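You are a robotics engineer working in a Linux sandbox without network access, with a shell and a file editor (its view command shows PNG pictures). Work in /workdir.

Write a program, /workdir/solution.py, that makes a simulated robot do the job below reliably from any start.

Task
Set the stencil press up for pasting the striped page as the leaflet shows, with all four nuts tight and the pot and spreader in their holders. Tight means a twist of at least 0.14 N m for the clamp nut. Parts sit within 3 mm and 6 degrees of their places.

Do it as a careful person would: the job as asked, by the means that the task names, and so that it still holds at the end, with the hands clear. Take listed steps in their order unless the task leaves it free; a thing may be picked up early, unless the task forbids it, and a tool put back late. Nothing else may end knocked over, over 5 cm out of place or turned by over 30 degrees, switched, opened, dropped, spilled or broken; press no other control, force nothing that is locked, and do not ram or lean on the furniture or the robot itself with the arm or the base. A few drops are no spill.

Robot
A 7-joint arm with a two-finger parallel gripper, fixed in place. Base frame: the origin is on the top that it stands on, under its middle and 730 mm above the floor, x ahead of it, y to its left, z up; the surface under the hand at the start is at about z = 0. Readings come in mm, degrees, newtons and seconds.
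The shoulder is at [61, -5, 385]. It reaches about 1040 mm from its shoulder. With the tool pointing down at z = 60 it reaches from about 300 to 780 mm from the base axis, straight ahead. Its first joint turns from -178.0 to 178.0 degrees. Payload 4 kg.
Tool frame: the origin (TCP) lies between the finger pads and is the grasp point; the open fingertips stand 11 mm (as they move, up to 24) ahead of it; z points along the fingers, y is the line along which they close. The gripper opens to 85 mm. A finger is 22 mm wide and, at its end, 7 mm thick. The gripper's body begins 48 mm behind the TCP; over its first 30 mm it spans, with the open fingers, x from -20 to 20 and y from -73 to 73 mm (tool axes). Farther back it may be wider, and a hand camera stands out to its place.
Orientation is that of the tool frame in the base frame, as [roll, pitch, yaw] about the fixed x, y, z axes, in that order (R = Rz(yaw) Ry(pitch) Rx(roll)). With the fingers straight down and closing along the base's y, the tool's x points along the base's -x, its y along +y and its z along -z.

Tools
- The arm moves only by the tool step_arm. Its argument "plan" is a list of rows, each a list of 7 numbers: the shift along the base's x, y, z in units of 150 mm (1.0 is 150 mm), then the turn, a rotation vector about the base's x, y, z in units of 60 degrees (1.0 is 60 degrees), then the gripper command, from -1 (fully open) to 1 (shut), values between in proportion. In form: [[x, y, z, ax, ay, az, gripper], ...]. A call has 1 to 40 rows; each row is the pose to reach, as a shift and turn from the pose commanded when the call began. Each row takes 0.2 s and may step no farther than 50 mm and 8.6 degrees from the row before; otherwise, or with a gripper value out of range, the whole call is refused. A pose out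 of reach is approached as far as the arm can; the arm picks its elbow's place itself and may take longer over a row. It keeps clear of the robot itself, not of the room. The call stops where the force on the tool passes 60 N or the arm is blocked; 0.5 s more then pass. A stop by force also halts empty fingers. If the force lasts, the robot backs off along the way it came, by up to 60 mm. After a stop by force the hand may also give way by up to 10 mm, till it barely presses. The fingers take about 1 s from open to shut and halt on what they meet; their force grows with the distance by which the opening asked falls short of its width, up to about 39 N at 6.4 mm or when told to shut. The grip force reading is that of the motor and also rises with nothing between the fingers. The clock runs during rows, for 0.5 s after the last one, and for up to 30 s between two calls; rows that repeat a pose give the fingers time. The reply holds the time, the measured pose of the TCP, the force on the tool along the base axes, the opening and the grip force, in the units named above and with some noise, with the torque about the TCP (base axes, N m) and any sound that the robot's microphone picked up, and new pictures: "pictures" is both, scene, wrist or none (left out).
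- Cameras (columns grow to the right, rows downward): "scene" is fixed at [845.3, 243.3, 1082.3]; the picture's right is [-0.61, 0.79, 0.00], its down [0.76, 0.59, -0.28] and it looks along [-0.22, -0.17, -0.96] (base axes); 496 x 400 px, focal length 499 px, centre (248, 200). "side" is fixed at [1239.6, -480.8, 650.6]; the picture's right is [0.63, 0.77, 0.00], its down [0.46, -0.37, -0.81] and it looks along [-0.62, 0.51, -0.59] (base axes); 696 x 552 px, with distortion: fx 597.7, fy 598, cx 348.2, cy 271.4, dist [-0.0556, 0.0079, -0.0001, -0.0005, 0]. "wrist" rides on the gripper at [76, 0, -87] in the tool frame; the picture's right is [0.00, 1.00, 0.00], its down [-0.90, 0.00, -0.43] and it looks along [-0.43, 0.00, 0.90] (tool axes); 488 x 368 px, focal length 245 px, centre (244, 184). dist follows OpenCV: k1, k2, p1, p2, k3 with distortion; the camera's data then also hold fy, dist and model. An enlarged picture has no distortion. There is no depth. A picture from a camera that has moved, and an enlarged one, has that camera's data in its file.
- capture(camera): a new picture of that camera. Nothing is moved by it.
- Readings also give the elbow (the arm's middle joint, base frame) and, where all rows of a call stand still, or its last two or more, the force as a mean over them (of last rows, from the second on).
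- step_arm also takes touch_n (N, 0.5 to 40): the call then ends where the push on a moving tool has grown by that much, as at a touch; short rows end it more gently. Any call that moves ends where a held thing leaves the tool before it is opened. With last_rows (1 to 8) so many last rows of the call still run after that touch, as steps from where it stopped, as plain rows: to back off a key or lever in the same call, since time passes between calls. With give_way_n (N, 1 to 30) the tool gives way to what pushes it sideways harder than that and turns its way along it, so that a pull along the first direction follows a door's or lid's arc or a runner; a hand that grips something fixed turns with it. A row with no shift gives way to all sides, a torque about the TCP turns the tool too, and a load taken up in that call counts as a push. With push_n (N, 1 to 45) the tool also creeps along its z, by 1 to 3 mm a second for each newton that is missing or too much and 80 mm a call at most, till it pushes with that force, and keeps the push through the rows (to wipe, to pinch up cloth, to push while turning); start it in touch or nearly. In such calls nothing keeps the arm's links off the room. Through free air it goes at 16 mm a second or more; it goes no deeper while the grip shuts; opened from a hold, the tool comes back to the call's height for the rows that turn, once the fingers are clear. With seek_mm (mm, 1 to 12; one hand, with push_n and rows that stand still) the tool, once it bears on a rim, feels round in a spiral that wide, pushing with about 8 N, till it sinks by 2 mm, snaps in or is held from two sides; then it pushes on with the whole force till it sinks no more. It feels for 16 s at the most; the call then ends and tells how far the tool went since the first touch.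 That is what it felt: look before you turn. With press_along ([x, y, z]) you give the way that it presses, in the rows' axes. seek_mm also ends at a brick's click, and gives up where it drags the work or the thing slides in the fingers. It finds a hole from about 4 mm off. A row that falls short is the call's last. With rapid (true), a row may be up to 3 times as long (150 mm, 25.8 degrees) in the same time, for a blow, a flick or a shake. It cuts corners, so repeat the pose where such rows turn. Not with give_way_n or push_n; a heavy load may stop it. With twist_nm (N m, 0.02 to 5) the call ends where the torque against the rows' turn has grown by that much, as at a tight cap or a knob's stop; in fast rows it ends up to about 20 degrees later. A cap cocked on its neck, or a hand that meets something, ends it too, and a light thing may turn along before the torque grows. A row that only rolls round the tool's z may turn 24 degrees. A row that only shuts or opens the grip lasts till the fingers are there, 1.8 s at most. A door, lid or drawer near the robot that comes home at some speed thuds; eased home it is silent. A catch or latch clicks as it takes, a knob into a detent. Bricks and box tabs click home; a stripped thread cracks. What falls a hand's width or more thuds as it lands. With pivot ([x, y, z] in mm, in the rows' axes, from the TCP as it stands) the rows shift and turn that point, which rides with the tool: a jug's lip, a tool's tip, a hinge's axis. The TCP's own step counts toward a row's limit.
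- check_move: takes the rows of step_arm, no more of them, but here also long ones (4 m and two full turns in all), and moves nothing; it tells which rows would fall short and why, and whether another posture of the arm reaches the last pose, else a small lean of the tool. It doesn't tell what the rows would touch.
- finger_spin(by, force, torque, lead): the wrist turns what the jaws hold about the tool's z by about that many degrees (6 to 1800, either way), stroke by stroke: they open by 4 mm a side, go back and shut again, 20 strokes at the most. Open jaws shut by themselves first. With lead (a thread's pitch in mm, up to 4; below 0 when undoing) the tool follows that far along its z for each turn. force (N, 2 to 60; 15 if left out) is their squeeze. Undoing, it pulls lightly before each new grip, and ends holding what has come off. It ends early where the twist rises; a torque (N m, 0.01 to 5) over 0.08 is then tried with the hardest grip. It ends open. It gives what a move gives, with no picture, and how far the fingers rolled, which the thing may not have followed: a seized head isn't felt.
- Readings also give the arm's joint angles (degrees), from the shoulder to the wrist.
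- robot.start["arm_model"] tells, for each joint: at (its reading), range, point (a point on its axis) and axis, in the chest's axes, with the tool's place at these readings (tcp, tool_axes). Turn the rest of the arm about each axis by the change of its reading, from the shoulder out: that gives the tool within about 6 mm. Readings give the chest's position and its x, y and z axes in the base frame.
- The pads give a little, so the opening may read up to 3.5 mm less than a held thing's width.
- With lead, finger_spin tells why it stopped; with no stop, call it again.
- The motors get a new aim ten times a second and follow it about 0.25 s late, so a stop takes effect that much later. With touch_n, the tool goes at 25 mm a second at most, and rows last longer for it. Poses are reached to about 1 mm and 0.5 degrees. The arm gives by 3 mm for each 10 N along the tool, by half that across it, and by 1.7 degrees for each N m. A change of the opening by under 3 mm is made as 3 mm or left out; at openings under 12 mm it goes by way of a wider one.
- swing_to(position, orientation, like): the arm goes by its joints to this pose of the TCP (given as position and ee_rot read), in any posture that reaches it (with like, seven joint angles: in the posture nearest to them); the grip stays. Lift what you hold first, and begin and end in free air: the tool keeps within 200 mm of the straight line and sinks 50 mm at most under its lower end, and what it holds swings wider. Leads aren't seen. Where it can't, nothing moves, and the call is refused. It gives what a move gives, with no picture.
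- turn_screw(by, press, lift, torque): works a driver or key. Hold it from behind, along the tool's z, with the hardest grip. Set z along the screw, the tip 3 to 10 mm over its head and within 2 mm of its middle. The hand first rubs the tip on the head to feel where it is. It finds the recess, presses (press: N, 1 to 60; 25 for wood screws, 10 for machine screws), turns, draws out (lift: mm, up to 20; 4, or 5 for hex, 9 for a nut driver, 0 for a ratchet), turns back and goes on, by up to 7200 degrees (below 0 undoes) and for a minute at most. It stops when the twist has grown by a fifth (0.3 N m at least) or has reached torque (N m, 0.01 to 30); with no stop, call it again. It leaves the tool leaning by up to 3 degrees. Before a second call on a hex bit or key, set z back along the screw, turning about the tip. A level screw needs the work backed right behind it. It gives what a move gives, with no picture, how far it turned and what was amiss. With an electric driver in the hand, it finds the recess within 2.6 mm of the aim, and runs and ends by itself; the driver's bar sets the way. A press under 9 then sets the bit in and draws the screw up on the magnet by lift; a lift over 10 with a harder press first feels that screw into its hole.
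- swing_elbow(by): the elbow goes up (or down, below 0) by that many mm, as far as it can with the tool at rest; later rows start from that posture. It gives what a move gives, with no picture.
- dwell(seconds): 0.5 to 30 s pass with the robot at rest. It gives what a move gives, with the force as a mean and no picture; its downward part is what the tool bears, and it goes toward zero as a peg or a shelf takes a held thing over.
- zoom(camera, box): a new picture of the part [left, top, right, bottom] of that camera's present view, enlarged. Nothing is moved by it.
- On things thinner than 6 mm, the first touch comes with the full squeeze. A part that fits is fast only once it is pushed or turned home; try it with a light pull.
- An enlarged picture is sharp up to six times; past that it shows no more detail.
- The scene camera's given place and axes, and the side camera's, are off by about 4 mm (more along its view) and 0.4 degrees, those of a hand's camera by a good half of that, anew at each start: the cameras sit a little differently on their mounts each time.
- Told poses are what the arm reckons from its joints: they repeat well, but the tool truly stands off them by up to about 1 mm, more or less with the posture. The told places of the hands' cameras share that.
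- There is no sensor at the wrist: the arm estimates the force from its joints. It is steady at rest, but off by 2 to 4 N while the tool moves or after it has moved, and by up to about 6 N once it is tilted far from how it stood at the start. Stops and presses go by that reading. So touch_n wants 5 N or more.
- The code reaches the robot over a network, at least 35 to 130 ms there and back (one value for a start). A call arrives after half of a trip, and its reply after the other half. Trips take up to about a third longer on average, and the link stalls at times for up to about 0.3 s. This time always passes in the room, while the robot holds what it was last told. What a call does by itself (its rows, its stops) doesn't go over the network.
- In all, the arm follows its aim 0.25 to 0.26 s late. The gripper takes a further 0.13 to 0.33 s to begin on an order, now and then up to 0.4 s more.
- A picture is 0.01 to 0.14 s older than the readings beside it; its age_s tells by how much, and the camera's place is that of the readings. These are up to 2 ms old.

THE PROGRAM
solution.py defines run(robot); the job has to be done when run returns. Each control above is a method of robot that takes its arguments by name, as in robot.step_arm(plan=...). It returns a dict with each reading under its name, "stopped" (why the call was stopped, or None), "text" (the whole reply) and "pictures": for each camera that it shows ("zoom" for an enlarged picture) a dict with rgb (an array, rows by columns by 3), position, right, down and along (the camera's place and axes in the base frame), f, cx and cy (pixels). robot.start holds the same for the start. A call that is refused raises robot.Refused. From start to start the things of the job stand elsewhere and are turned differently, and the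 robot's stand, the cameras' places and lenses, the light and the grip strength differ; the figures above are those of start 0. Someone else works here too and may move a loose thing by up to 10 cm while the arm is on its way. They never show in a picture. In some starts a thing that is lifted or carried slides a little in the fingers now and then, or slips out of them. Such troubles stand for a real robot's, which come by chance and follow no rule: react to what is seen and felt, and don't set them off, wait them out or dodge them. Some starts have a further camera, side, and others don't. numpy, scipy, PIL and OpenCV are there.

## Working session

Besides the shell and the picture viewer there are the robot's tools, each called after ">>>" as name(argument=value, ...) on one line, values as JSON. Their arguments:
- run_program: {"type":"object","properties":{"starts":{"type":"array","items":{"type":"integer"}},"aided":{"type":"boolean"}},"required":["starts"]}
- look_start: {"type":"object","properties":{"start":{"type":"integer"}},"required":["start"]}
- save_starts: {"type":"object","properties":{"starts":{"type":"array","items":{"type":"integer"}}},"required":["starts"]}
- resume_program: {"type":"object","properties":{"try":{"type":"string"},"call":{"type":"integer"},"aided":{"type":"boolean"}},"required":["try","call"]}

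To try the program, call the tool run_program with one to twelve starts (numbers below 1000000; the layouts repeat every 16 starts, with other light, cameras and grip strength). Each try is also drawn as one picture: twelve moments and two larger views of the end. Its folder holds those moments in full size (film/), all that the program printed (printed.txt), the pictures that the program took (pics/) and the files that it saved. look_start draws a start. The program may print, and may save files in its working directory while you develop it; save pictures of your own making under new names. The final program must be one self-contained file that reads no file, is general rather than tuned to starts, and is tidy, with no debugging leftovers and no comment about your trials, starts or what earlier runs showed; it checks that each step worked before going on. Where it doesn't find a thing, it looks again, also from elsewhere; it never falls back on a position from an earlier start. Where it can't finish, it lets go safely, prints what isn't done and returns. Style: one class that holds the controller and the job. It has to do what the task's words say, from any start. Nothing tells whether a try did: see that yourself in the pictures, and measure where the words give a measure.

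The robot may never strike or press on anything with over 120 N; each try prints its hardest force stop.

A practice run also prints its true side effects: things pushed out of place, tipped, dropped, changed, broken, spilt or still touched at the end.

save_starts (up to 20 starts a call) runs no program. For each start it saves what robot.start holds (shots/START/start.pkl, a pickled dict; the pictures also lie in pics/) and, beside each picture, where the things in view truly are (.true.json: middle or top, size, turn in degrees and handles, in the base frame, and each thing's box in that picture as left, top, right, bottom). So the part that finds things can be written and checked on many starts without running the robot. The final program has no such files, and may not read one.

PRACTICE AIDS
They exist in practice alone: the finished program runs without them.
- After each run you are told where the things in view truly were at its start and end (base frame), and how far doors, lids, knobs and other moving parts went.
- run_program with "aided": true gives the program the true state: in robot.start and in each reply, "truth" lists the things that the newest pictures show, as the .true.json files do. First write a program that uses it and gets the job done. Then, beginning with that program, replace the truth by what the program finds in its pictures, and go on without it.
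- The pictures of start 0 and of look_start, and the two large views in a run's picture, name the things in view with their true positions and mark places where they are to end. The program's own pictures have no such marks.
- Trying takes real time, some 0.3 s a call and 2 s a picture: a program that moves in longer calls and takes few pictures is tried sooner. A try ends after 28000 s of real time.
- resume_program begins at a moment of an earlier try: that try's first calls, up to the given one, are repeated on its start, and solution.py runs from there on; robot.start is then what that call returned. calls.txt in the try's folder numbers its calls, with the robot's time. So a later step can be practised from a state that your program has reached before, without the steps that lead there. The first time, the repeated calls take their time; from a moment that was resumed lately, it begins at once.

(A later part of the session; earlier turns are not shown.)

```bash
cd /workdir; cat src/10_head* src/15_looks*
```

```text
"""Sets the stencil press up as its leaflet shows.

Every part is found by fitting a model of its edges to pictures of the hand camera, which is
first calibrated on the press. Grasps are planned against a model of the room, and each part is
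measured again in the hand and at its place. Lengths are mm, angles degrees, poses 4 x 4.
The press frame lies on the table under the middle of the press, with y towards the leaflet.
"""
from functools import lru_cache
from itertools import islice, product
from types import SimpleNamespace as Record

import cv2
import numpy as np
from scipy.spatial.transform import Rotation

X, Y, Z = np.eye(3)
LEAST_SCORE, SURE = 0.55, 0.72
SWELL = 0.15
TWISTS = (0.2, 0.17, 0.15)
ARCHES = (0, 4, 8, 13, 20, 28, 38)


# ---------------------------------------------------------------- poses

def shift(*offset):
    pose = np.eye(4)
    pose[:3, 3] = np.ravel(offset)
    return pose


def turn(axis, angle=1.0):
    pose = np.eye(4)
    pose[:3, :3] = cv2.Rodrigues(np.radians(angle) * np.asarray(axis, float))[0]
    return pose


def inverse(pose):
    return np.linalg.inv(pose)


def carry(pose, points):
    return np.asarray(points, float) @ pose[:3, :3].T + pose[:3, 3]


def carry_each(poses, points):
    return points @ poses[:, :3, :3].transpose(0, 2, 1) + poses[:, None, :3, 3]


def unit(vectors):
    return vectors / np.maximum(np.linalg.norm(vectors, axis=-1, keepdims=True), 1e-9)


def angle_between(a, b):
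    return np.degrees(np.arctan2(np.linalg.norm(np.cross(a, b)), np.dot(a, b)))


def difference(start, end):
    """The shift and the rotation vector that lead from one pose to another."""
    spin = Rotation.from_matrix(end[:3, :3] @ start[:3, :3].T).as_rotvec(degrees=True)
    return end[:3, 3] - start[:3, 3], spin


def moved(pose, offset, spin=(0, 0, 0)):
    """The pose shifted, and turned about its own origin, along the base's axes."""
    result = turn(spin) @ pose
    result[:3, 3] = pose[:3, 3] + offset
    return result


def aimed(pose, column, direction):
    """The pose after the least turn that lays one of its axes along a direction."""
    axis = pose[:3, column]
    return moved(pose, 0, unit(np.cross(axis, direction)) * angle_between(axis, direction))


def distance(a, b):
    """How far apart the origins of two poses are."""
    return np.linalg.norm(a[:3, 3] - b[:3, 3])


# ---------------------------------------------------------------- solids

def box(x0, x1, y0, y1, z0, z1):
    return [(x0 + x1) / 2, (y0 + y1) / 2, (z0 + z1) / 2,
            abs(x1 - x0) / 2, abs(y1 - y0) / 2, abs(z1 - z0) / 2, 0]


def cylinder(x, y, radius, z0, z1):
    return [x, y, (z0 + z1) / 2, radius, radius, abs(z1 - z0) / 2, 1]


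def posed(solids, pose):
    """Rows of [middle, half sizes, round or not, axes] in the frame that the pose is given in."""
    solids = np.array(solids, float)
    axes = np.tile(pose[:3, :3].ravel(), (len(solids), 1))
    return np.hstack([carry(pose, solids[:, :3]), solids[:, 3:7], axes])


def within(solids, points):
    """The points in the frame of each solid."""
    return (points[None] - solids[:, None, :3]) @ solids[:, 7:].reshape(-1, 3, 3)


def gaps(solids, points):
    """The signed distance of each point (columns) from each solid (rows)."""
    local = within(solids, points)
    beyond = np.abs(local) - solids[:, None, 3:6]
    rounds = solids[:, 6] > 0
    beyond[rounds, :, 0] = np.linalg.norm(local[rounds, :, :2], axis=2) - solids[rounds, 3:4]
    beyond[rounds, :, 1] = -1e3
    return np.linalg.norm(np.maximum(beyond, 0), axis=2) + np.minimum(beyond.max(2), 0)


def clearance(solids, points, limit=60.0):
    """The least distance between points and solids, up to a limit."""
    middle = points.mean(0)
    radius = np.linalg.norm(points - middle, axis=1).max()
    near = gaps(solids, middle[None])[:, 0] < radius + limit
    return min(gaps(solids[near], points).min(), limit) if near.any() else limit


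def hidden(solids, eye, points):
    """Which points have a solid between themselves and the eye."""
    start = within(solids, eye[None])
    ray = within(solids, points) - start
    ray[np.abs(ray) < 1e-9] = 1e-9
    half = solids[:, None, 3:6]
    first, last = (-np.sign(ray) * half - start) / ray, (np.sign(ray) * half - start) / ray
    enter, leave = first.max(2), last.min(2)
    rounds = solids[:, 6] > 0
    flat_start, flat_ray = start[rounds, :, :2], ray[rounds, :, :2]
    a, b = (flat_ray ** 2).sum(2), (flat_start * flat_ray).sum(2)
    root = b * b - a * ((flat_start ** 2).sum(2) - solids[rounds, 3:4] ** 2)
    width = np.sqrt(np.maximum(root, 0))
    enter[rounds] = np.maximum(enter[rounds], (-b - width) / a)
    leave[rounds] = np.minimum(leave[rounds], (-b + width) / a)
    return ((enter < leave) & (enter < 1) & (enter > 0)).any(0)


def surface(solids, spacing):
    """Points all over the surfaces of solids."""
    points = []
    for *middle, hx, hy, hz, is_round in solids:
        counts = [int(np.ceil(2 * half / spacing)) + 1 for half in (hx, hy, hz)]
        cube = np.array(list(product(*(np.linspace(-1, 1, count) for count in counts))))
        cube = cube[np.abs(cube).max(1) == 1]
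        if is_round:
            cube[:, :2] = unit(cube[:, :2]) * np.abs(cube[:, :2]).max(1, keepdims=True)
        points.append(cube * [hx, hy, hz] + middle)
    return np.vstack(points)


# ---------------------------------------------------------------- edges
# An edge sample is a row of: point, tangent, the normals of its two faces, the way outward,
# the change of colour to expect on that way (weights of red, green and blue), and its sort.

PRINTED, SHARP, OUTLINE = range(3)
ANY = (0, 0, 0)
DARK = (1 / 3, 1 / 3, 1 / 3)
LIGHT = (-1 / 3, -1 / 3, -1 / 3)
RED = (-0.7, 0.7, 0)
TEAL = (1, -0.7, -0.3)
YELLOW = (-0.15, -0.75, 0.9)
NOT_PINK = (0.8, -0.8, 0)


def circle(x, y, radius, count=32):
    angles = np.arange(count) * 2 * np.pi / count
    normals = np.stack([np.cos(angles), np.sin(angles), 0 * angles], 1)
    return [x, y, 0] + radius * normals, normals


def polygon(corners, spacing, margin=2.0):
    """Points and outward normals along a polygon that runs anticlockwise."""
    corners = np.array([[x, y, 0.0] for x, y in corners])
    points, normals = [], []
    for start, end in zip(corners, np.roll(corners, -1, 0)):
        length, along = np.linalg.norm(end - start), unit(end - start)
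        for run in np.linspace(margin, length - margin, max(5, int(length / spacing))):
            points.append(start + run * along)
            normals.append(np.cross(along, Z))
    return np.array(points), np.array(normals)


def rectangle(x0, x1, y0, y1, spacing, margin=2.0):
    return polygon([(x0, y0), (x1, y0), (x1, y1), (x0, y1)], spacing, margin)


def samples(points, tangents, face_a, face_b, outward, colour, sort):
    columns = np.broadcast_arrays(points, tangents, face_a, face_b, outward, np.array(colour))
    return np.hstack([*columns, np.full((len(points), 1), sort)])


def mark(line, z, colour, side=1):
    """A line on a flat face, such as the rim of a hole."""
    points, normals = line
    return samples(points + z * Z, np.cross(Z, normals), side * Z, side * Z, normals, colour,
                   PRINTED)


def rim(line, z, side, colour, sort=SHARP):
    """The top (side 1) or bottom (side -1) edge of an upright wall."""
    points, normals = line
    return samples(points + z * Z, np.cross(Z, normals), side * Z, normals, normals + side * Z,
                   colour, sort)


def wall(x, y, radius, heights, colour):
    """The two lines along which a round wall is seen in outline."""
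    points, normals = circle(x, y, radius, 36)
    before, after = carry(turn(Z, -5), normals), carry(turn(Z, 5), normals)
    return np.vstack([samples(points + z * Z, Z, before, after, normals, colour, OUTLINE)
                      for z in heights])


def relaid(edges, pose):
    edges = edges.copy()
    edges[:, :15] = (edges[:, :15].reshape(-1, 5, 3) @ pose[:3, :3].T).reshape(-1, 15)
    edges[:, :3] += pose[:3, 3]
    return edges


def shape(solids, edges, spacing=4.0):
    skin = surface(solids, spacing)
    return Record(solids=solids, edges=np.vstack(edges), skin=skin,
                  radius=np.linalg.norm(skin, axis=1).max())


# ---------------------------------------------------------------- the kit

STUDS = [(-111, 24), (41, 24), (-111, -60), (41, -60)]
PIN_HOLES = [(-77, 78), (7, 78)]
WELL, SOCKET = (97, 40), (97, -55)
BOARD_TOP, RECESS_FLOOR, PRESS_TOP, SOCKET_TOP, STUD_TOP = 8, 19, 22, 38, 47
WELL_FLOOR, SOCKET_FLOOR = 11, 11.5
LEAFLET_FACE = turn(X, 60) @ shift(0, 0, 3)
LEAFLET_PICTURES = [[(56, 16), (146, 16), (146, 86), (56, 86)],
                    [(-159, 39), (-63, 19), (-40, 72), (-133, 93)]]
BLADE = [(-4, 29), (4, 29), (9.9, 38), (7.8, 64), (-7.8, 64), (-9.9, 38)]
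BOTH_SIDES = (1, -1)

SHAPES = {
    "press": shape(
        [box(-133, 133, -102, 102, BOARD_TOP, RECESS_FLOOR),
         box(-133, -93, -102, 102, 15, PRESS_TOP), box(23, 133, -102, 102, 15, PRESS_TOP),
         box(-93, 23, -102, -89, 15, PRESS_TOP), box(-93, 23, 91, 102, 15, PRESS_TOP),
         cylinder(*SOCKET, 12, PRESS_TOP, SOCKET_TOP),
         *(cylinder(*stud, 3, PRESS_TOP, STUD_TOP - 1) for stud in STUDS)],
        [rim(rectangle(-133, 133, -102, 102, 5), PRESS_TOP, 1, NOT_PINK),
         mark(rectangle(-93, 23, -89, 91, 6), PRESS_TOP, DARK),
         mark(circle(*WELL, 27.6), PRESS_TOP, ANY),
         rim(circle(*SOCKET, 12), SOCKET_TOP, 1, TEAL),
         wall(*SOCKET, 12, range(25, 37, 2), TEAL),
         mark(circle(*SOCKET, 6.7, 20), SOCKET_TOP, DARK),
         *(mark(circle(*hole, 3.43, 16), RECESS_FLOOR, DARK) for hole in PIN_HOLES),
         *(mark(circle(*stud, 2.02, 12), STUD_TOP, ANY) for stud in STUDS),
         *(wall(*stud, 3, np.arange(38, 44.1, 1.5), ANY) for stud in STUDS)], 30),
    "leaflet": shape(
        [box(-212, 212, 0, 306, -12, 0)],
        [relaid(mark(polygon(corners, 5), 0, DARK), LEAFLET_FACE) for corners in LEAFLET_PICTURES]
        + [relaid(mark(circle(133, 63, 8.5), 0, DARK), LEAFLET_FACE)], 100),
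    "page": shape(
        [box(-57, 57, -89, 89, 0, 2.8), box(-15, 15, 70, 84, 2.8, 15)],
        [mark(rectangle(-52.6, 52.6, -85.2, 63, 4), 3, LIGHT),
         rim(rectangle(-56.7, 56.7, -88.7, 88.7, 6), 2.6, 1, ANY, OUTLINE),
         rim(rectangle(-56.7, 56.7, -88.7, 88.7, 6), 0.2, -1, ANY, OUTLINE),
         *(mark(circle(x, 77, 3.7, 24), 2.8, ANY) for x in (-42, 42))], 9),
    "stencil": shape(
        [box(-88, 88, -62, 62, 0, 3), box(-15, 15, -62, -50, 3, 15)],
        [rim(rectangle(-87.8, 87.8, -61.8, 61.8, 4, 5), 2.8, 1, TEAL, OUTLINE),
         rim(rectangle(-87.8, 87.8, -61.8, 61.8, 4, 5), 0.2, -1, TEAL, OUTLINE),
         rim(rectangle(-14.7, 14.7, -61.7, -50.3, 2), 14.7, 1, ANY, OUTLINE),
         mark(rectangle(-50, 50, -50, 50, 6), 3, ANY),
         *(mark(circle(x, y, 3.9, 20), 3, ANY) for x in (-76, 76) for y in (-42, 42))], 9),
    "bar": shape(
        [box(-10, 10, -60, 60, -6, 6)],
        [*(rim(rectangle(-10, 10, -60, 60, 3, 3), 6 * side, side, YELLOW) for side in BOTH_SIDES),
         *(relaid(rim(rectangle(-10, 10, -6, 6, 1.5, 1.5), 60 * side, side, YELLOW), turn(X, 90))
           for side in BOTH_SIDES),
         *(mark(circle(0, y, 3.9, 20), 6 * side, DARK, side)
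           for y in (-42, 42) for side in BOTH_SIDES)]),
    "nut": shape(
        [cylinder(0, 0, 11, -3, 6), cylinder(0, 0, 7, -6, -3)],
        [rim(circle(0, 0, 10.85, 48), 6, 1, YELLOW),
         rim(circle(0, 0, 10.85, 48), -3, -1, YELLOW),
         rim(circle(0, 0, 7, 14), -6, -1, ANY),
         *(mark(circle(0, 0, 3.3, 24), 6 * side, ANY, side) for side in BOTH_SIDES),
         wall(0, 0, 10.95, np.linspace(-2, 5, 7), YELLOW)], 3),
    "pin": shape(
        [cylinder(0, 0, 7, -6, 6), cylinder(0, 0, 3, -15, -6)],
        [rim(circle(0, 0, 6.65), 5.65, 1, RED, OUTLINE),
         rim(circle(0, 0, 6.8), -5.8, -1, RED, OUTLINE),
         wall(0, 0, 6.92, np.linspace(-5, 4, 8), RED),
         wall(0, 0, 3, np.linspace(-13.5, -7, 8), ANY),
         rim(circle(0, 0, 2.8, 20), -14.6, -1, ANY, OUTLINE),
         mark(circle(0, 0, 2.0, 12), -15, ANY, -1)], 2.5),
    "pot": shape(
        [cylinder(0, 0, 26, -22, 22)],
        [rim(circle(0, 0, 25.7, 64), 21.7, 1, DARK, OUTLINE),
         rim(circle(0, 0, 26, 64), 12, -1, DARK),
         wall(0, 0, 26, np.linspace(13, 20, 5), DARK),
         wall(0, 0, 26, np.linspace(-19, 10, 12), ANY),
         rim(circle(0, 0, 25.5, 48), -21.5, -1, ANY, OUTLINE)], 7),
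    "spreader": shape(
        [cylinder(0, 0, 6, -39.5, 27), box(-8, 8, -0.8, 0.8, 37, 63.5)],
        [wall(0, 0, 6, np.linspace(-37, 22, 30), ANY),
         rim(circle(0, 0, 4.6, 24), -39.5, -1, ANY, OUTLINE),
         *(relaid(rim(polygon(BLADE, 1.5), 0.9 * side, side, ANY, OUTLINE), turn(X, 90))[5:]
           for side in BOTH_SIDES)]),
}

# What is fixed round the press: table, board, corner blocks, pin rack, spreader rest, walls.
WALLS = [box(610, 700, -2000, 700, -700, 2000), box(-2000, 700, 620, 700, -700, 2000)]
FIXTURES = [box(-2000, 610, -2000, 620, -50, 0), box(-400, 400, -140, 180, 0, BOARD_TOP),
            *(box(104 * x, 141 * x, 73 * y, 110 * y, BOARD_TOP, 17)
              for x, y in product(BOTH_SIDES, BOTH_SIDES)),
            box(-70, 10, 138, 162, BOARD_TOP, 19),
            *(box(x - 3, x + 3, -8, 20, BOARD_TOP, 15) for x in (210, 259)),
            box(210, 259, 3, 9, BOARD_TOP, 15),
            *(box(x - 3, x + 3, y - 3, y + 3, 15, 20) for x in (210, 259) for y in (-4.5, 16.5)),
            *WALLS]
ANY_PART = box(-450, 400, -190, 200, 0, 40)
SAFE_HEIGHT = 64
BACK = 15
STAND = posed([box(-90, 128, -135, 228, 60, 103), cylinder(0, 0, 115, 0, 60),
               cylinder(60, 0, 52, 100, 440), cylinder(-50, 170, 50, 0, 1500)], np.eye(4))


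# ---------------------------------------------------------------- the hand

CAMERA_PLACE = np.array([75.7, 0, -87.3])
CAMERA = shift(CAMERA_PLACE) @ turn(Y, -25.5) @ turn(Z, 90)
WRIST = [box(-20, 20, -68, 68, -90, -48), cylinder(0, 0, 39, -140, -78),
         box(-60, -35, -19, 19, -128, -76)]
BEHIND_CAMERA = [box(35, 98, -16, 16, -120, -76), box(40, 88, -46, 46, -175, -128),
                 cylinder(0, 0, 47, -355, -140)]


def fingertip(opening):
    """How far the fingertips stand ahead of the TCP."""
    return np.interp(opening, [0, 22, 40, 52, 60, 72, 85], [24.2, 24, 22.6, 20.7, 19.1, 15.8, 11.1])


def fingers(opening):
    """The solids of the two finger ends, and those of their links."""
    inner, tip = opening / 2, fingertip(opening)
    ends, links = [], []
    for side in BOTH_SIDES:
        ends += [box(-11, 11, side * inner, side * (inner + 7.5), tip - 38, tip),
                 box(-8, 8, side * inner, side * (inner + 13), tip - 38, tip - 7)]
        links += [box(-19, 19, side * inner, side * (inner + 28), tip - 56, tip - 36),
                  box(-20, 20, 0, side * min(76, inner + 52), -92, tip - 54)]
    return ends, links


def tip_corners(width, opening):
    """Points round the area that the fingertips sweep as they shut on a part."""
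    return np.array([[x, side * y, fingertip(width)] for x in (-11, 0, 11) for side in BOTH_SIDES
                     for y in (width / 2 + 2, opening / 2 + 7.5)])


@lru_cache(maxsize=None)
def hand_skin(opening):
    """Points on the finger ends, and points on the rest of the hand."""
    ends, links = fingers(opening)
    return surface(ends, 3.8), surface(links + WRIST + BEHIND_CAMERA, 19)


# ---------------------------------------------------------------- colours

def ramp(value, low, high):
    return np.clip((value - low) / (high - low), 0, 1)


def above_surroundings(values, spacing, floor):
    """How far values from -1 to 5 stand above the median of those within 30 mm, or a floor."""
    levels = np.uint8(np.clip((values + 1) * 40 + 0.5, 0, 255))
    return values - np.maximum(cv2.medianBlur(levels, int(30 / spacing) * 2 + 1) / 40 - 1, floor)


def tints(colours, spacing):
    """How much each point of a white-balanced plan view is of each of the kit's colours."""
    red, green, blue = np.log(colours + 4).transpose(2, 0, 1)
    warm, cold, light = red - green, blue - green, (red + green + blue) / 3
    brass = ramp(-cold, 0.42, 0.65) * ramp(warm, -0.15, 0)
    return {"pink": ramp(warm + 0.6 * cold, 0.06, 0.24),
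            "red": ramp(above_surroundings(warm + 0.5 * cold, spacing, 0.1), 0.15, 0.45),
            "reddish": ramp(warm, 0.12, 0.25),
            "brass": brass,
            "wood": ramp(-cold, 0.1, 0.22) * ramp(warm, -0.05, 0.05) * (1 - 0.7 * brass),
            "teal": ramp(-warm, 0.35, 0.6),
            "mint": ramp(-warm, 0.03, 0.12),
            "black": ramp(np.median(light) - light, 0.55, 0.95),
            "bright": ramp(np.abs(above_surroundings(light - 1, spacing, 0)), 0.04, 0.14)}


def plan_grid(x0, x1, y0, y1, spacing, height=0.0):
    xs, ys = np.meshgrid(np.arange(x0, x1 + 0.1, spacing), np.arange(y0, y1 + 0.1, spacing))
    return np.dstack([xs, ys, np.full_like(xs, height, float)])


def looks(height, spacing, yaws, least, *patches):
    """How a thing looks from above: patches of (tint, weight, area, area left out)."""
    return Record(height=height, spacing=spacing, yaws=yaws, least=least, patches=patches)


def patch(x0, x1, y0, y1):
    return box(x0, x1, y0, y1, -99, 99)


def disc(radius):
    return cylinder(0, 0, radius, -99, 99)


def spot(tint, inner, outer):
    return (tint, 1, disc(inner), None), (tint, -0.7, disc(outer + 8), disc(outer))


BOARD_PATCH, PRESS_PATCH = patch(-400, 400, -140, 180), patch(-133, 133, -102, 102)
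HANDLE_PATCH, BLADE_PATCH = patch(-38, 26, -4, 4), patch(38, 62, -7, 7)
LOOKS = {
    "press": looks(14, 8, range(0, 360, 3), 0.1,
                   ("pink", 1, BOARD_PATCH, PRESS_PATCH), ("pink", -0.5, PRESS_PATCH, None),
                   ("pink", -0.6, patch(-440, 440, -180, 220), BOARD_PATCH)),
    "page": looks(11, 3, range(0, 360, 4), 0.45,
                  ("brass", 0.7, patch(-48, 48, -38, -5), None),
                  ("brass", -0.5, patch(-60, 60, -55, 12), patch(-52, 52, -42, -1)),
                  ("mint", 0.3, patch(-48, 48, -75, -42), None)),
    "stencil": looks(11, 3, range(0, 180, 4), 0.35,
                     ("teal", 1, patch(-88, 88, -62, 62), patch(-50, 50, -50, 50)),
                     ("teal", -0.5, patch(-100, 100, -74, 74), patch(-88, 88, -62, 62))),
    "bar": looks(16, 2, range(0, 180, 5), 0.35,
                 ("wood", 1, patch(-9, 9, -58, 58), None),
                 ("wood", -0.4, patch(-22, 22, -72, 72), patch(-13, 13, -62, 62))),
    "nut": looks(14, 2, [0], 0.25, *spot("brass", 11, 17)),
    "pin": looks(20, 1.5, [0], 0.25, *spot("red", 7, 12)),
    "pot": looks(44, 3, [0], 0.2, *spot("black", 24, 34),
                 ("pink", -0.6, disc(21), None), ("pink", 0.6, disc(44), disc(36))),
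    "spreader": looks(18, 1.5, range(0, 360, 6), 0.6,
                      ("bright", 0.5, HANDLE_PATCH, None), ("bright", 0.5, BLADE_PATCH, None),
                      ("bright", -0.4, patch(-50, 74, -18, 18), patch(-42, 66, -9, 9)),
                      ("pink", 0.6, HANDLE_PATCH, None), ("pink", -0.6, BLADE_PATCH, None),
                      ("pink", -0.6, patch(-38, 26, -16, 16), patch(-40, 28, -8, 8)),
                      ("pink", 0.6, patch(38, 74, -19, 19), patch(36, 67, -12, 12))),
}

# Points on a part, a tint, how much it counts and whether it should show there.
TELLTALES = {
    "spreader": (carry(turn(X, 90), plan_grid(-4, 4, 40, 58, 2)).reshape(-1, 3), "pink", 1, 0),
    "pin": (surface([cylinder(0, 0, 5.7, -5.3, 5.3)], 1.5), "reddish", 4, 1),
}

# From where the table is looked over: the point aimed at, the distance and the slant.
STATIONS = [(230, 10, 400, 0, 0), (-250, 20, 400, 0, 0), (0, 30, 340, 0, -0.2),
            (-380, 60, 330, 0.3, -0.3), (-200, -90, 300, 0, -0.4), (-200, 170, 300, -0.3, -0.3),
            (200, 170, 300, 0.3, -0.3), (300, -60, 300, -0.3, -0.3), (0, -90, 300, 0, -0.5),
            (0, 150, 300, 0, 0)]


@lru_cache(maxsize=None)
def stamps(kind, yaw):
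    """For each tint, the kernel that picks a thing out of a plan view."""
    look = LOOKS[kind]
    reach = max(np.hypot(abs(area[0]) + area[3], abs(area[1]) + area[4])
                for _, _, area, _ in look.patches)
    reach = np.ceil(reach / look.spacing) * look.spacing
    grid = plan_grid(-reach, reach, -reach, reach, look.spacing)
    kernels = {}
    for tint, weight, *areas in look.patches:
        solids = posed([area for area in areas if area], turn(Z, yaw))
        inside = (gaps(solids, grid.reshape(-1, 3)) <= 0).reshape(-1, *grid.shape[:2])
        mask = inside[0] & ~inside[1:].any(0)
        kernels[tint] = kernels.get(tint, 0) + np.float32(weight * mask / mask.sum())
    return kernels
```

```bash
cd /workdir; cat src/40_find*
```

```text
    # ------------------------------------------------------------ finding things

    def sightings(self, kind, view, frame, region):
        """Where a thing's colours show in a region of a level frame, the best places first."""
        look = LOOKS[kind]
        grid = plan_grid(*region, look.spacing, look.height)
        pixels = self.project(view, carry(frame, grid))
        valid = self.in_frame(view, pixels)
        if valid.sum() < 100:
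            return
        colours = self.colours(view.image, pixels) / self.white
        colours[~valid] = np.median(colours[valid].mean(1))
        maps = {tint: np.float32(share * valid)
                for tint, share in tints(np.float32(colours), look.spacing).items()}
        scores = np.array([sum(cv2.filter2D(maps[tint], -1, kernel, borderType=cv2.BORDER_CONSTANT)
                               for tint, kernel in stamps(kind, yaw).items())
                           for yaw in look.yaws]) * valid
        best = scores.max(0)
        while best.max() > look.least:
            row, column = np.unravel_index(best.argmax(), best.shape)
            place = shift(grid[row, column]) @ turn(Z, look.yaws[scores[:, row, column].argmax()])
            self.strength = best.max()  # DEV
            yield frame @ place
            own = posed([look.patches[0][2]], place)
            best[gaps(own, grid.reshape(-1, 3)).reshape(best.shape) < 10] = 0

    def press_in(self, view):
        """The pose of the press that one view suggests, or None."""
        pixels = view.image.reshape(-1, 3)
        brightness = pixels.mean(1)
        low, high = np.percentile(brightness, (55, 92))
        self.white = np.median(pixels[(brightness >= low) & (brightness <= high)], axis=0)
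        self.white /= self.white.mean()
        fits = []
        for sighting in islice(self.sightings("press", view, np.eye(4), (-300, 1200, -900, 900)), 1):
            for way in (np.eye(4), shift(0, 40, 0) @ turn(Z, 180), turn(Z, 180)):
                self.press = sighting @ way @ shift(0, 0, -LOOKS["press"].height)
                fits.append(self.fit("press", self.press, [view], 20, (20, 20, 0.1, 0.1, 0.1, 4)))
        return max(fits, key=lambda found: found[1])[0] if fits else None

    def overviews(self):
        """Views of the whole table: from the fixed cameras, then from the hand held high."""
        fixed = [name for name in ("scene", "side") if name in self.robot.start["pictures"]]
        for name in fixed:
            yield self.view_of(self.robot.start["pictures"][name], on_hand=False)
        for azimuth in (0, 45, -45):
            if self.swing(np.array([azimuth, 10, 0, 80, 0, 60, 0.0])):
                yield self.look()
                yield self.view_of(self.robot.capture(camera="scene")["pictures"]["scene"], False)

    def find_press(self):
        for overview in self.overviews():
            self.press, self.mount = self.press_in(overview), np.eye(4)
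            if self.press is None:
                continue
            self.leaflet = self.press @ shift(0, 210, 0)
            views = [self.look() for pose in self.calibration_poses() if self.travel(pose)]
            if len(views) >= 3 and self.calibrate(views) > 0.7:
                table = carry(self.press, plan_grid(-300, 300, 190, 200, 10))
                pixels = [self.project(view, table) for view in views]
                colours = np.vstack([self.colours(view.image, spots)[self.in_frame(view, spots)]
                                     for view, spots in zip(views, pixels)])
                self.white = np.median(colours / colours.mean(1, keepdims=True), axis=0)
                return
        raise RuntimeError("the press was not found")

    def calibration_poses(self):
        """Poses that look at the press with the hand turned and leaning in several ways."""
        middle = carry(self.press, (0, 0, PRESS_TOP))
        offset = middle - self.shoulder
        outward = turn(Z, np.degrees(np.arctan2(offset[1], offset[0])))
        side = 1 if self.posture(self.tool)[5] >= 0 else -1
        for twist, nod in ((100, 0), (0, 0), (-100, 0), (-90, 30)):
            for lean in (0, 8, -8, 16, -16, 25, 35, 45):
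                pose = (outward @ turn(Y, -lean) @ turn(X, 180) @ turn(Z, -side * twist)
                        @ turn(Y, nod))
                pose[:3, 3] = middle - carry(pose @ CAMERA, 290 * Z)
                if self.strain(pose) < 4:
                    yield pose
                    break

    def find_leaflet(self):
        """The leaflet is in the arm's way: finds it by two of its dark pictures."""
        inner, outer = (np.vstack([carry(LEAFLET_FACE, points + margin * normals)
                                   for points, normals in (polygon(corners, 12, 8)
                                                           for corners in LEAFLET_PICTURES)])
                        for margin in (-4, 5))
        guesses = np.array([self.press @ shift(x, y, 0) @ turn(Z, yaw) for x, y, yaw in product(
            range(-160, 161, 5), range(185, 300, 4), range(-15, 16, 3))])
        aim = carry(self.press, (0, 255, 50))
        for way in ((0, -0.6, 1), (0.4, -0.8, 1), (-0.4, -0.8, 1)):
            if not self.go_and_see(aim, 370, self.press[:3, :3] @ unit(np.array(way))):
                continue
            view = self.look()
            light = np.log(view.image.mean(2) + 4)
            dark, pale = (self.colours(light, self.project(view, carry_each(guesses, points)))
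                          for points in (inner, outer))
            contrast = np.clip(pale - dark, -0.3, 0.3) * (np.minimum(pale, dark) > 0)
            pose, score = self.fit("leaflet", guesses[contrast.mean(1).argmax()], [view], 4,
                                   (5, 5, 0.1, 0.1, 0.1, 3))
            print("leaflet", score, contrast.mean(1).max())  # DEV
            if score > 0.45:
                self.leaflet = pose
                return

    def go_and_see(self, point, how_far, way=Z):
        """Brings the hand camera to look at a point, as nearly from one way as it can."""
        cameras = np.array([aimed(turn(X, 180), 2, -way) @ spin @ turn(X, tilt) @ roll
                            for tilt in (0, 15, 30, 45) for spin in spins(8 if tilt else 1)
                            for roll in spins(12)])
        cameras[:, :3, 3] = point - how_far * cameras[:, :3, 2]
        tools = cameras @ inverse(CAMERA)
        aslant = np.degrees(np.arccos(np.clip(-cameras[:, :3, 2] @ way, -1, 1)))
        costs = self.strain(tools) + (aslant / 15) ** 2
        costs += np.abs(self.posture(tools)[:, 5] - self.posture(self.tool)[5]) / 200
        solids, tries = self.solids(), 0
        for index in np.argsort(costs)[:np.isfinite(costs).sum()]:
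            if self.hand_fits(tools[index], self.opening, solids, 40, 40):
                tries += 1
                if self.travel(tools[index]):
                    return True
                if tries > 5:
                    break
        return False

    def floor_under(self, point, without=None):
        heights = np.arange(60, -0.1, -0.25)
        column = np.array([[*point[:2], height] for height in heights])
        inside = gaps(self.solids(without), column).min(0) <= 0.01
        return heights[inside.argmax()] if inside.any() else 0.0

    def settled(self, kind, pose, score, view, without=None):
        """The pose laid level on what is under it, if the view agrees; else just resting on it."""
        level = levelled(kind, pose)
        skin = carry(level, SHAPES[kind].skin)
        sole = skin[skin[:, 2] < skin[:, 2].min() + 0.3]
        drop = sole[0, 2] - self.floor_under(sole.mean(0), without)
        sight = pose[:3, 3] - self.eye(view)[:3, 3]
        doubt = 2.5 + 0.015 * np.linalg.norm(sight)
        if np.linalg.norm(difference(pose, level)[1]) < 14 and abs(drop) < doubt:
            level = moved(level, -drop * sight / sight[2])
            level, level_score = self.fit(kind, level, [view], 1.5, (3, 3, 0.01, 0.01, 0.01, 5),
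                                          without=without)
            # The spreader lies a little rolled, which does not matter to a grip on its handle.
            allowance = 0.1 if kind != "spreader" else 1 if abs(pose[2, 2]) < 0.08 else 0.25
            if level_score > score - allowance:
                return level, max(score, level_score)
        if kind not in PLATES:
            solids, skin = self.solids(without), carry(pose, SHAPES[kind].skin)
            runs = np.arange(-doubt, doubt, 0.3)
            free = [clearance(solids, skin + run * unit(sight), 1) > -0.2 for run in runs]
            if any(free) and not free[-1]:
                pose = moved(pose, runs[np.flatnonzero(free)[-1]] * unit(sight))
        return pose, score

    def footholds(self, kind, sighting, view):
        """Where along the line of sight a thing would stand: on what lies under its middle, and
        on what lies under its highest end."""
        pixel = self.project(view, sighting[:3, 3])
        height = LOOKS[kind].height - BOARD_TOP
        line = np.array([self.on_level(view, pixel, floor + height) - height * Z
                         for floor in np.arange(40, -0.1, -0.5)])
        solids = self.solids()
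        ends = 0.9 * SHAPES[kind].solids[0][4] * sighting[:3, 1]
        firsts = [np.append(gaps(solids, line + aside).min(0)[:-1] <= 0.01, True).argmax()
                  for aside in (0, ends, -ends)]
        return [moved(sighting, line[first] - sighting[:3, 3])
                for first in dict.fromkeys([firsts[0], min(firsts)])]

    def tinted(self, kind, pose, view, without=None):
        """How well the colours fit. Lines on the pink board can pass for the spreader's edges,
        and a pin on its head has the outline of one that stands upright."""
        if kind not in TELLTALES:
            return 1.0
        points, tint, weight, wanted = TELLTALES[kind]
        points = carry(pose, points)
        pixels = self.project(view, points)
        screens = [self.solids(without), self.hand_solids(view)]
        if kind == "pin":
            screens.append(posed([cylinder(0, 0, 3.4, -15.5, -6)], pose))
        seen = ~hidden(np.vstack(screens), self.eye(view)[:3, 3], points)
        seen &= self.in_frame(view, pixels)
        shares = tints(np.float32(self.colours(view.image, pixels[None]) / self.white), 30)[tint][0]
        return max(1 - weight * np.abs(shares - wanted)[seen].sum() / (seen.sum() + 1), 0)

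    def in_sight(self, kind, pose, view):
        """The share of a part that a view could show at all."""
        eye = self.eye(view)[:3, 3]
        skin = carry(pose, SHAPES[kind].skin[::3])
        skin += 3 * unit(eye - skin)
        solids = np.vstack([self.solids(), self.hand_solids(view)])
        return np.mean(self.in_frame(view, self.project(view, skin)) & ~hidden(solids, eye, skin))

    def refit(self, kind, pose, score, view, without=None):
        """Fits a long part anew from beside a doubtful pose: parallel edges are easily mistaken."""
        for aside in (4 * X, -4 * X, 4 * Y, -4 * Y, 10 * X, -10 * X):
            if 0.25 < score < 0.85 and SHAPES[kind].radius > 40:
                other = self.fit(kind, pose @ shift(aside), [view], 4, (5, 5, 3, 10, 10, 10),
                                 without=without)
                pose, score = max((pose, score), other, key=lambda found: found[1])
        return pose, score

    def guesses(self, kind, sighting, view):
        """The ways in which a part may lie at a sighting, the usual ones first, each with the
        reach and the spread for a fit. A part may also lean on the press or on its studs."""
        rests = list(RESTS[kind])
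        if kind in ("nut", "pot", "bar"):
            rests += [shift(0, 0, 3) @ rest @ spin @ turn(Y, 25)
                      for rest in rests[:2 if kind == "pot" else 1]
                      for spin in spins(2 if kind == "bar" else 6)]
        for rest, base in product(rests, self.footholds(kind, sighting, view)):
            yield base @ rest, 13 if kind == "pot" else 8, (8, 8, 2.5, 10, 10, 10)
        middle = self.on_level(view, self.project(view, sighting[:3, 3]), 32)
        base = moved(sighting, middle - sighting[:3, 3])
        if kind in PLATES:
            for spin, rest in product(spins(3), rests):
                yield base @ spin @ turn(Y, 15) @ inverse(spin) @ rest, 22, (15, 15, 20, 20, 20, 10)
        elif kind not in ROUND:
            for tilt in (18, -18):
                guess = base @ turn(X if kind == "bar" else Y, tilt) @ rests[0]
                yield guess, 10, (8, 8, 6, 10, 10, 10)

    def recognise(self, kind, sighting, view):
        """Tries the ways in which a part may lie at a sighting; gives the best pose and score."""
        radius = SHAPES[kind].radius + 6
        close = self.look(carry(sighting, radius * np.vstack([np.eye(3)[:2], -np.eye(3)[:2]])))
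        usual = RESTS[kind][0][2, :3]
        best, best_score = sighting, 0.0
        for guess, reach, spread in self.guesses(kind, sighting, view):
            pose, score = self.refit(kind, *self.fit(kind, guess, [close], reach, spread), close)
            pose, score = self.settled(kind, pose, score, close)
            score *= self.tinted(kind, pose, close)
            score *= min(self.in_sight(kind, pose, close) + 0.15, 1)
            afloat = clearance(self.solids(), carry(pose, SHAPES[kind].skin), 20)
            score -= 0.03 * max(0, afloat - 6) + 0.05 * max(0, -afloat - 1.5)
            score -= 0.04 * (angle_between(guess[2, :3], usual) > 1)
            if score > best_score:
                best, best_score = pose, score
            # A stencil that is taken the wrong way round fits nearly as well.
            if best_score > 0.83 and kind != "stencil":
                break
        self.dev_seen(kind, best, best_score, close)  # DEV
        return best, best_score

    def loose(self, kind):
        taken = [step.part for step in self.steps]
        return [part for part in self.parts
                if part.kind == kind and not any(part is other for other in taken)]

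    def lacking(self):
        """The kinds of which fewer parts are known than the job needs."""
        return [kind for kind in SYMMETRIES if sum(part.kind == kind for part in self.parts)
                < sum(step.kind == kind for step in self.steps)]

    def explained(self, kind, sighting, view):
        """Whether what shows at a sighting is the robot, the leaflet or a part that is known."""
        eye, point = self.eye(view)[:3, 3], sighting[None, :3, 3]
        screens = np.vstack([self.hand_solids(view), STAND,
                             posed(SHAPES["leaflet"].solids, self.leaflet @ LEAFLET_FACE)])
        beyond = self.on_level(view, self.project(view, point), 0)
        known = [posed(SHAPES[part.kind].solids, part.pose) for part in self.parts
                 if part.kind == kind or (part.kind in ROUND and kind in ROUND)]
        return (hidden(screens, eye, point)[0]
                or any(hidden(solids, eye, beyond)[0] for solids in known))

    def scan(self, region, kinds, least):
        """Adds the parts that the hand camera shows in a region; gives the doubtful sightings."""
        view, doubts = self.look(), []
        for kind in kinds:
            fresh = (sighting for sighting in self.sightings(kind, view, self.press, region)
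                     if not self.explained(kind, sighting, view))
            for sighting in islice(fresh, 7):
                if kind not in self.lacking():
                    break
                print(f"    sight {kind} {self.strength:.2f} {carry(inverse(self.press), sighting[:3, 3])[:2]}")  # DEV
                pose, score = self.recognise(kind, sighting, view)
                if any(distance(pose, part.pose) < 12 for part in self.parts if part.kind == kind):
                    continue
                if score > least:
                    self.parts.append(Record(kind=kind, pose=pose, failures=0))
                elif score > 0.43:
                    doubts.append(Record(kind=kind, pose=pose, score=score))
        return doubts

    def survey(self, near=None):
        """Looks over the table till every part is known, beginning near a point if given."""
        stations = [] if near is None else [(*carry(inverse(self.press), near)[:2], 340, 0, 0)]
        stations += STATIONS
        self.set_opening(85)
        for x, y, how_far, *slant in stations:
            if not self.lacking():
                return
            way = self.press[:3, :3] @ unit(np.array([*slant, 1.0]))
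            if not self.go_and_see(carry(self.press, (x, y, BOARD_TOP)), how_far, way):
                continue
            region = (max(x - 270, -600), min(x + 270, 590), -215, 330)
            doubts = self.scan(region, self.lacking(), SURE)
            for doubt in sorted(doubts, key=lambda one: -one.score):
                if doubt.kind in self.lacking():
                    self.look_closer(doubt.kind, doubt.pose[:3, 3])

    def look_closer(self, kind, point):
        """Scans a small region round a doubtful sighting from nearby."""
        radius = SHAPES[kind].radius
        if self.go_and_see(point, 190 + radius, unit(Z + 0.5 * unit(point * [1, 1, 0]))):
            x, y, _ = carry(inverse(self.press), point)
            size = 35 + radius
            self.scan((x - size, x + size, y - size, y + size), [kind], LEAST_SCORE + 0.06)

    def measure(self, part, reach=8):
        """Measures a resting part from where the hand is; tells whether it is still there."""
        view = self.look(carry(part.pose, SHAPES[part.kind].skin * 1.1))

        def best_fit(ways):
            return max((self.fit(part.kind, part.pose @ way, [view], reach, (5, 5, 2, 6, 6, 8),
                                 without=part) for way in ways), key=lambda found: found[1])

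        pose, score = best_fit([np.eye(4), FLIP] if part.kind == "nut" else [np.eye(4)])
        if part.kind == "nut" and score < LEAST_SCORE:
            pose, score = best_fit([np.eye(4), *(spin @ turn(Y, 25) for spin in spins(6))])
        pose, score = self.refit(part.kind, pose, score, view, part)
        pose, score = self.settled(part.kind, pose, score, view, part)
        score *= self.tinted(part.kind, pose, view, part)
        self.dev_seen(part.kind, pose, score, view)  # DEV
        if score > LEAST_SCORE:
            part.pose = pose
        return score > LEAST_SCORE

    def look_anew(self, lost):
        """Forgets where a part and its loose neighbours were, and finds them again."""
        self.parts = [part for part in self.parts if any(part is step.part for step in self.steps)
                      or (part is not lost and not self.neighbours(part, lost))]
        self.survey(lost.pose[:3, 3])

    @staticmethod
    def neighbours(one, other):
        reach = SHAPES[one.kind].radius + SHAPES[other.kind].radius + 20
        return np.linalg.norm(one.pose[:2, 3] - other.pose[:2, 3]) < reach
```

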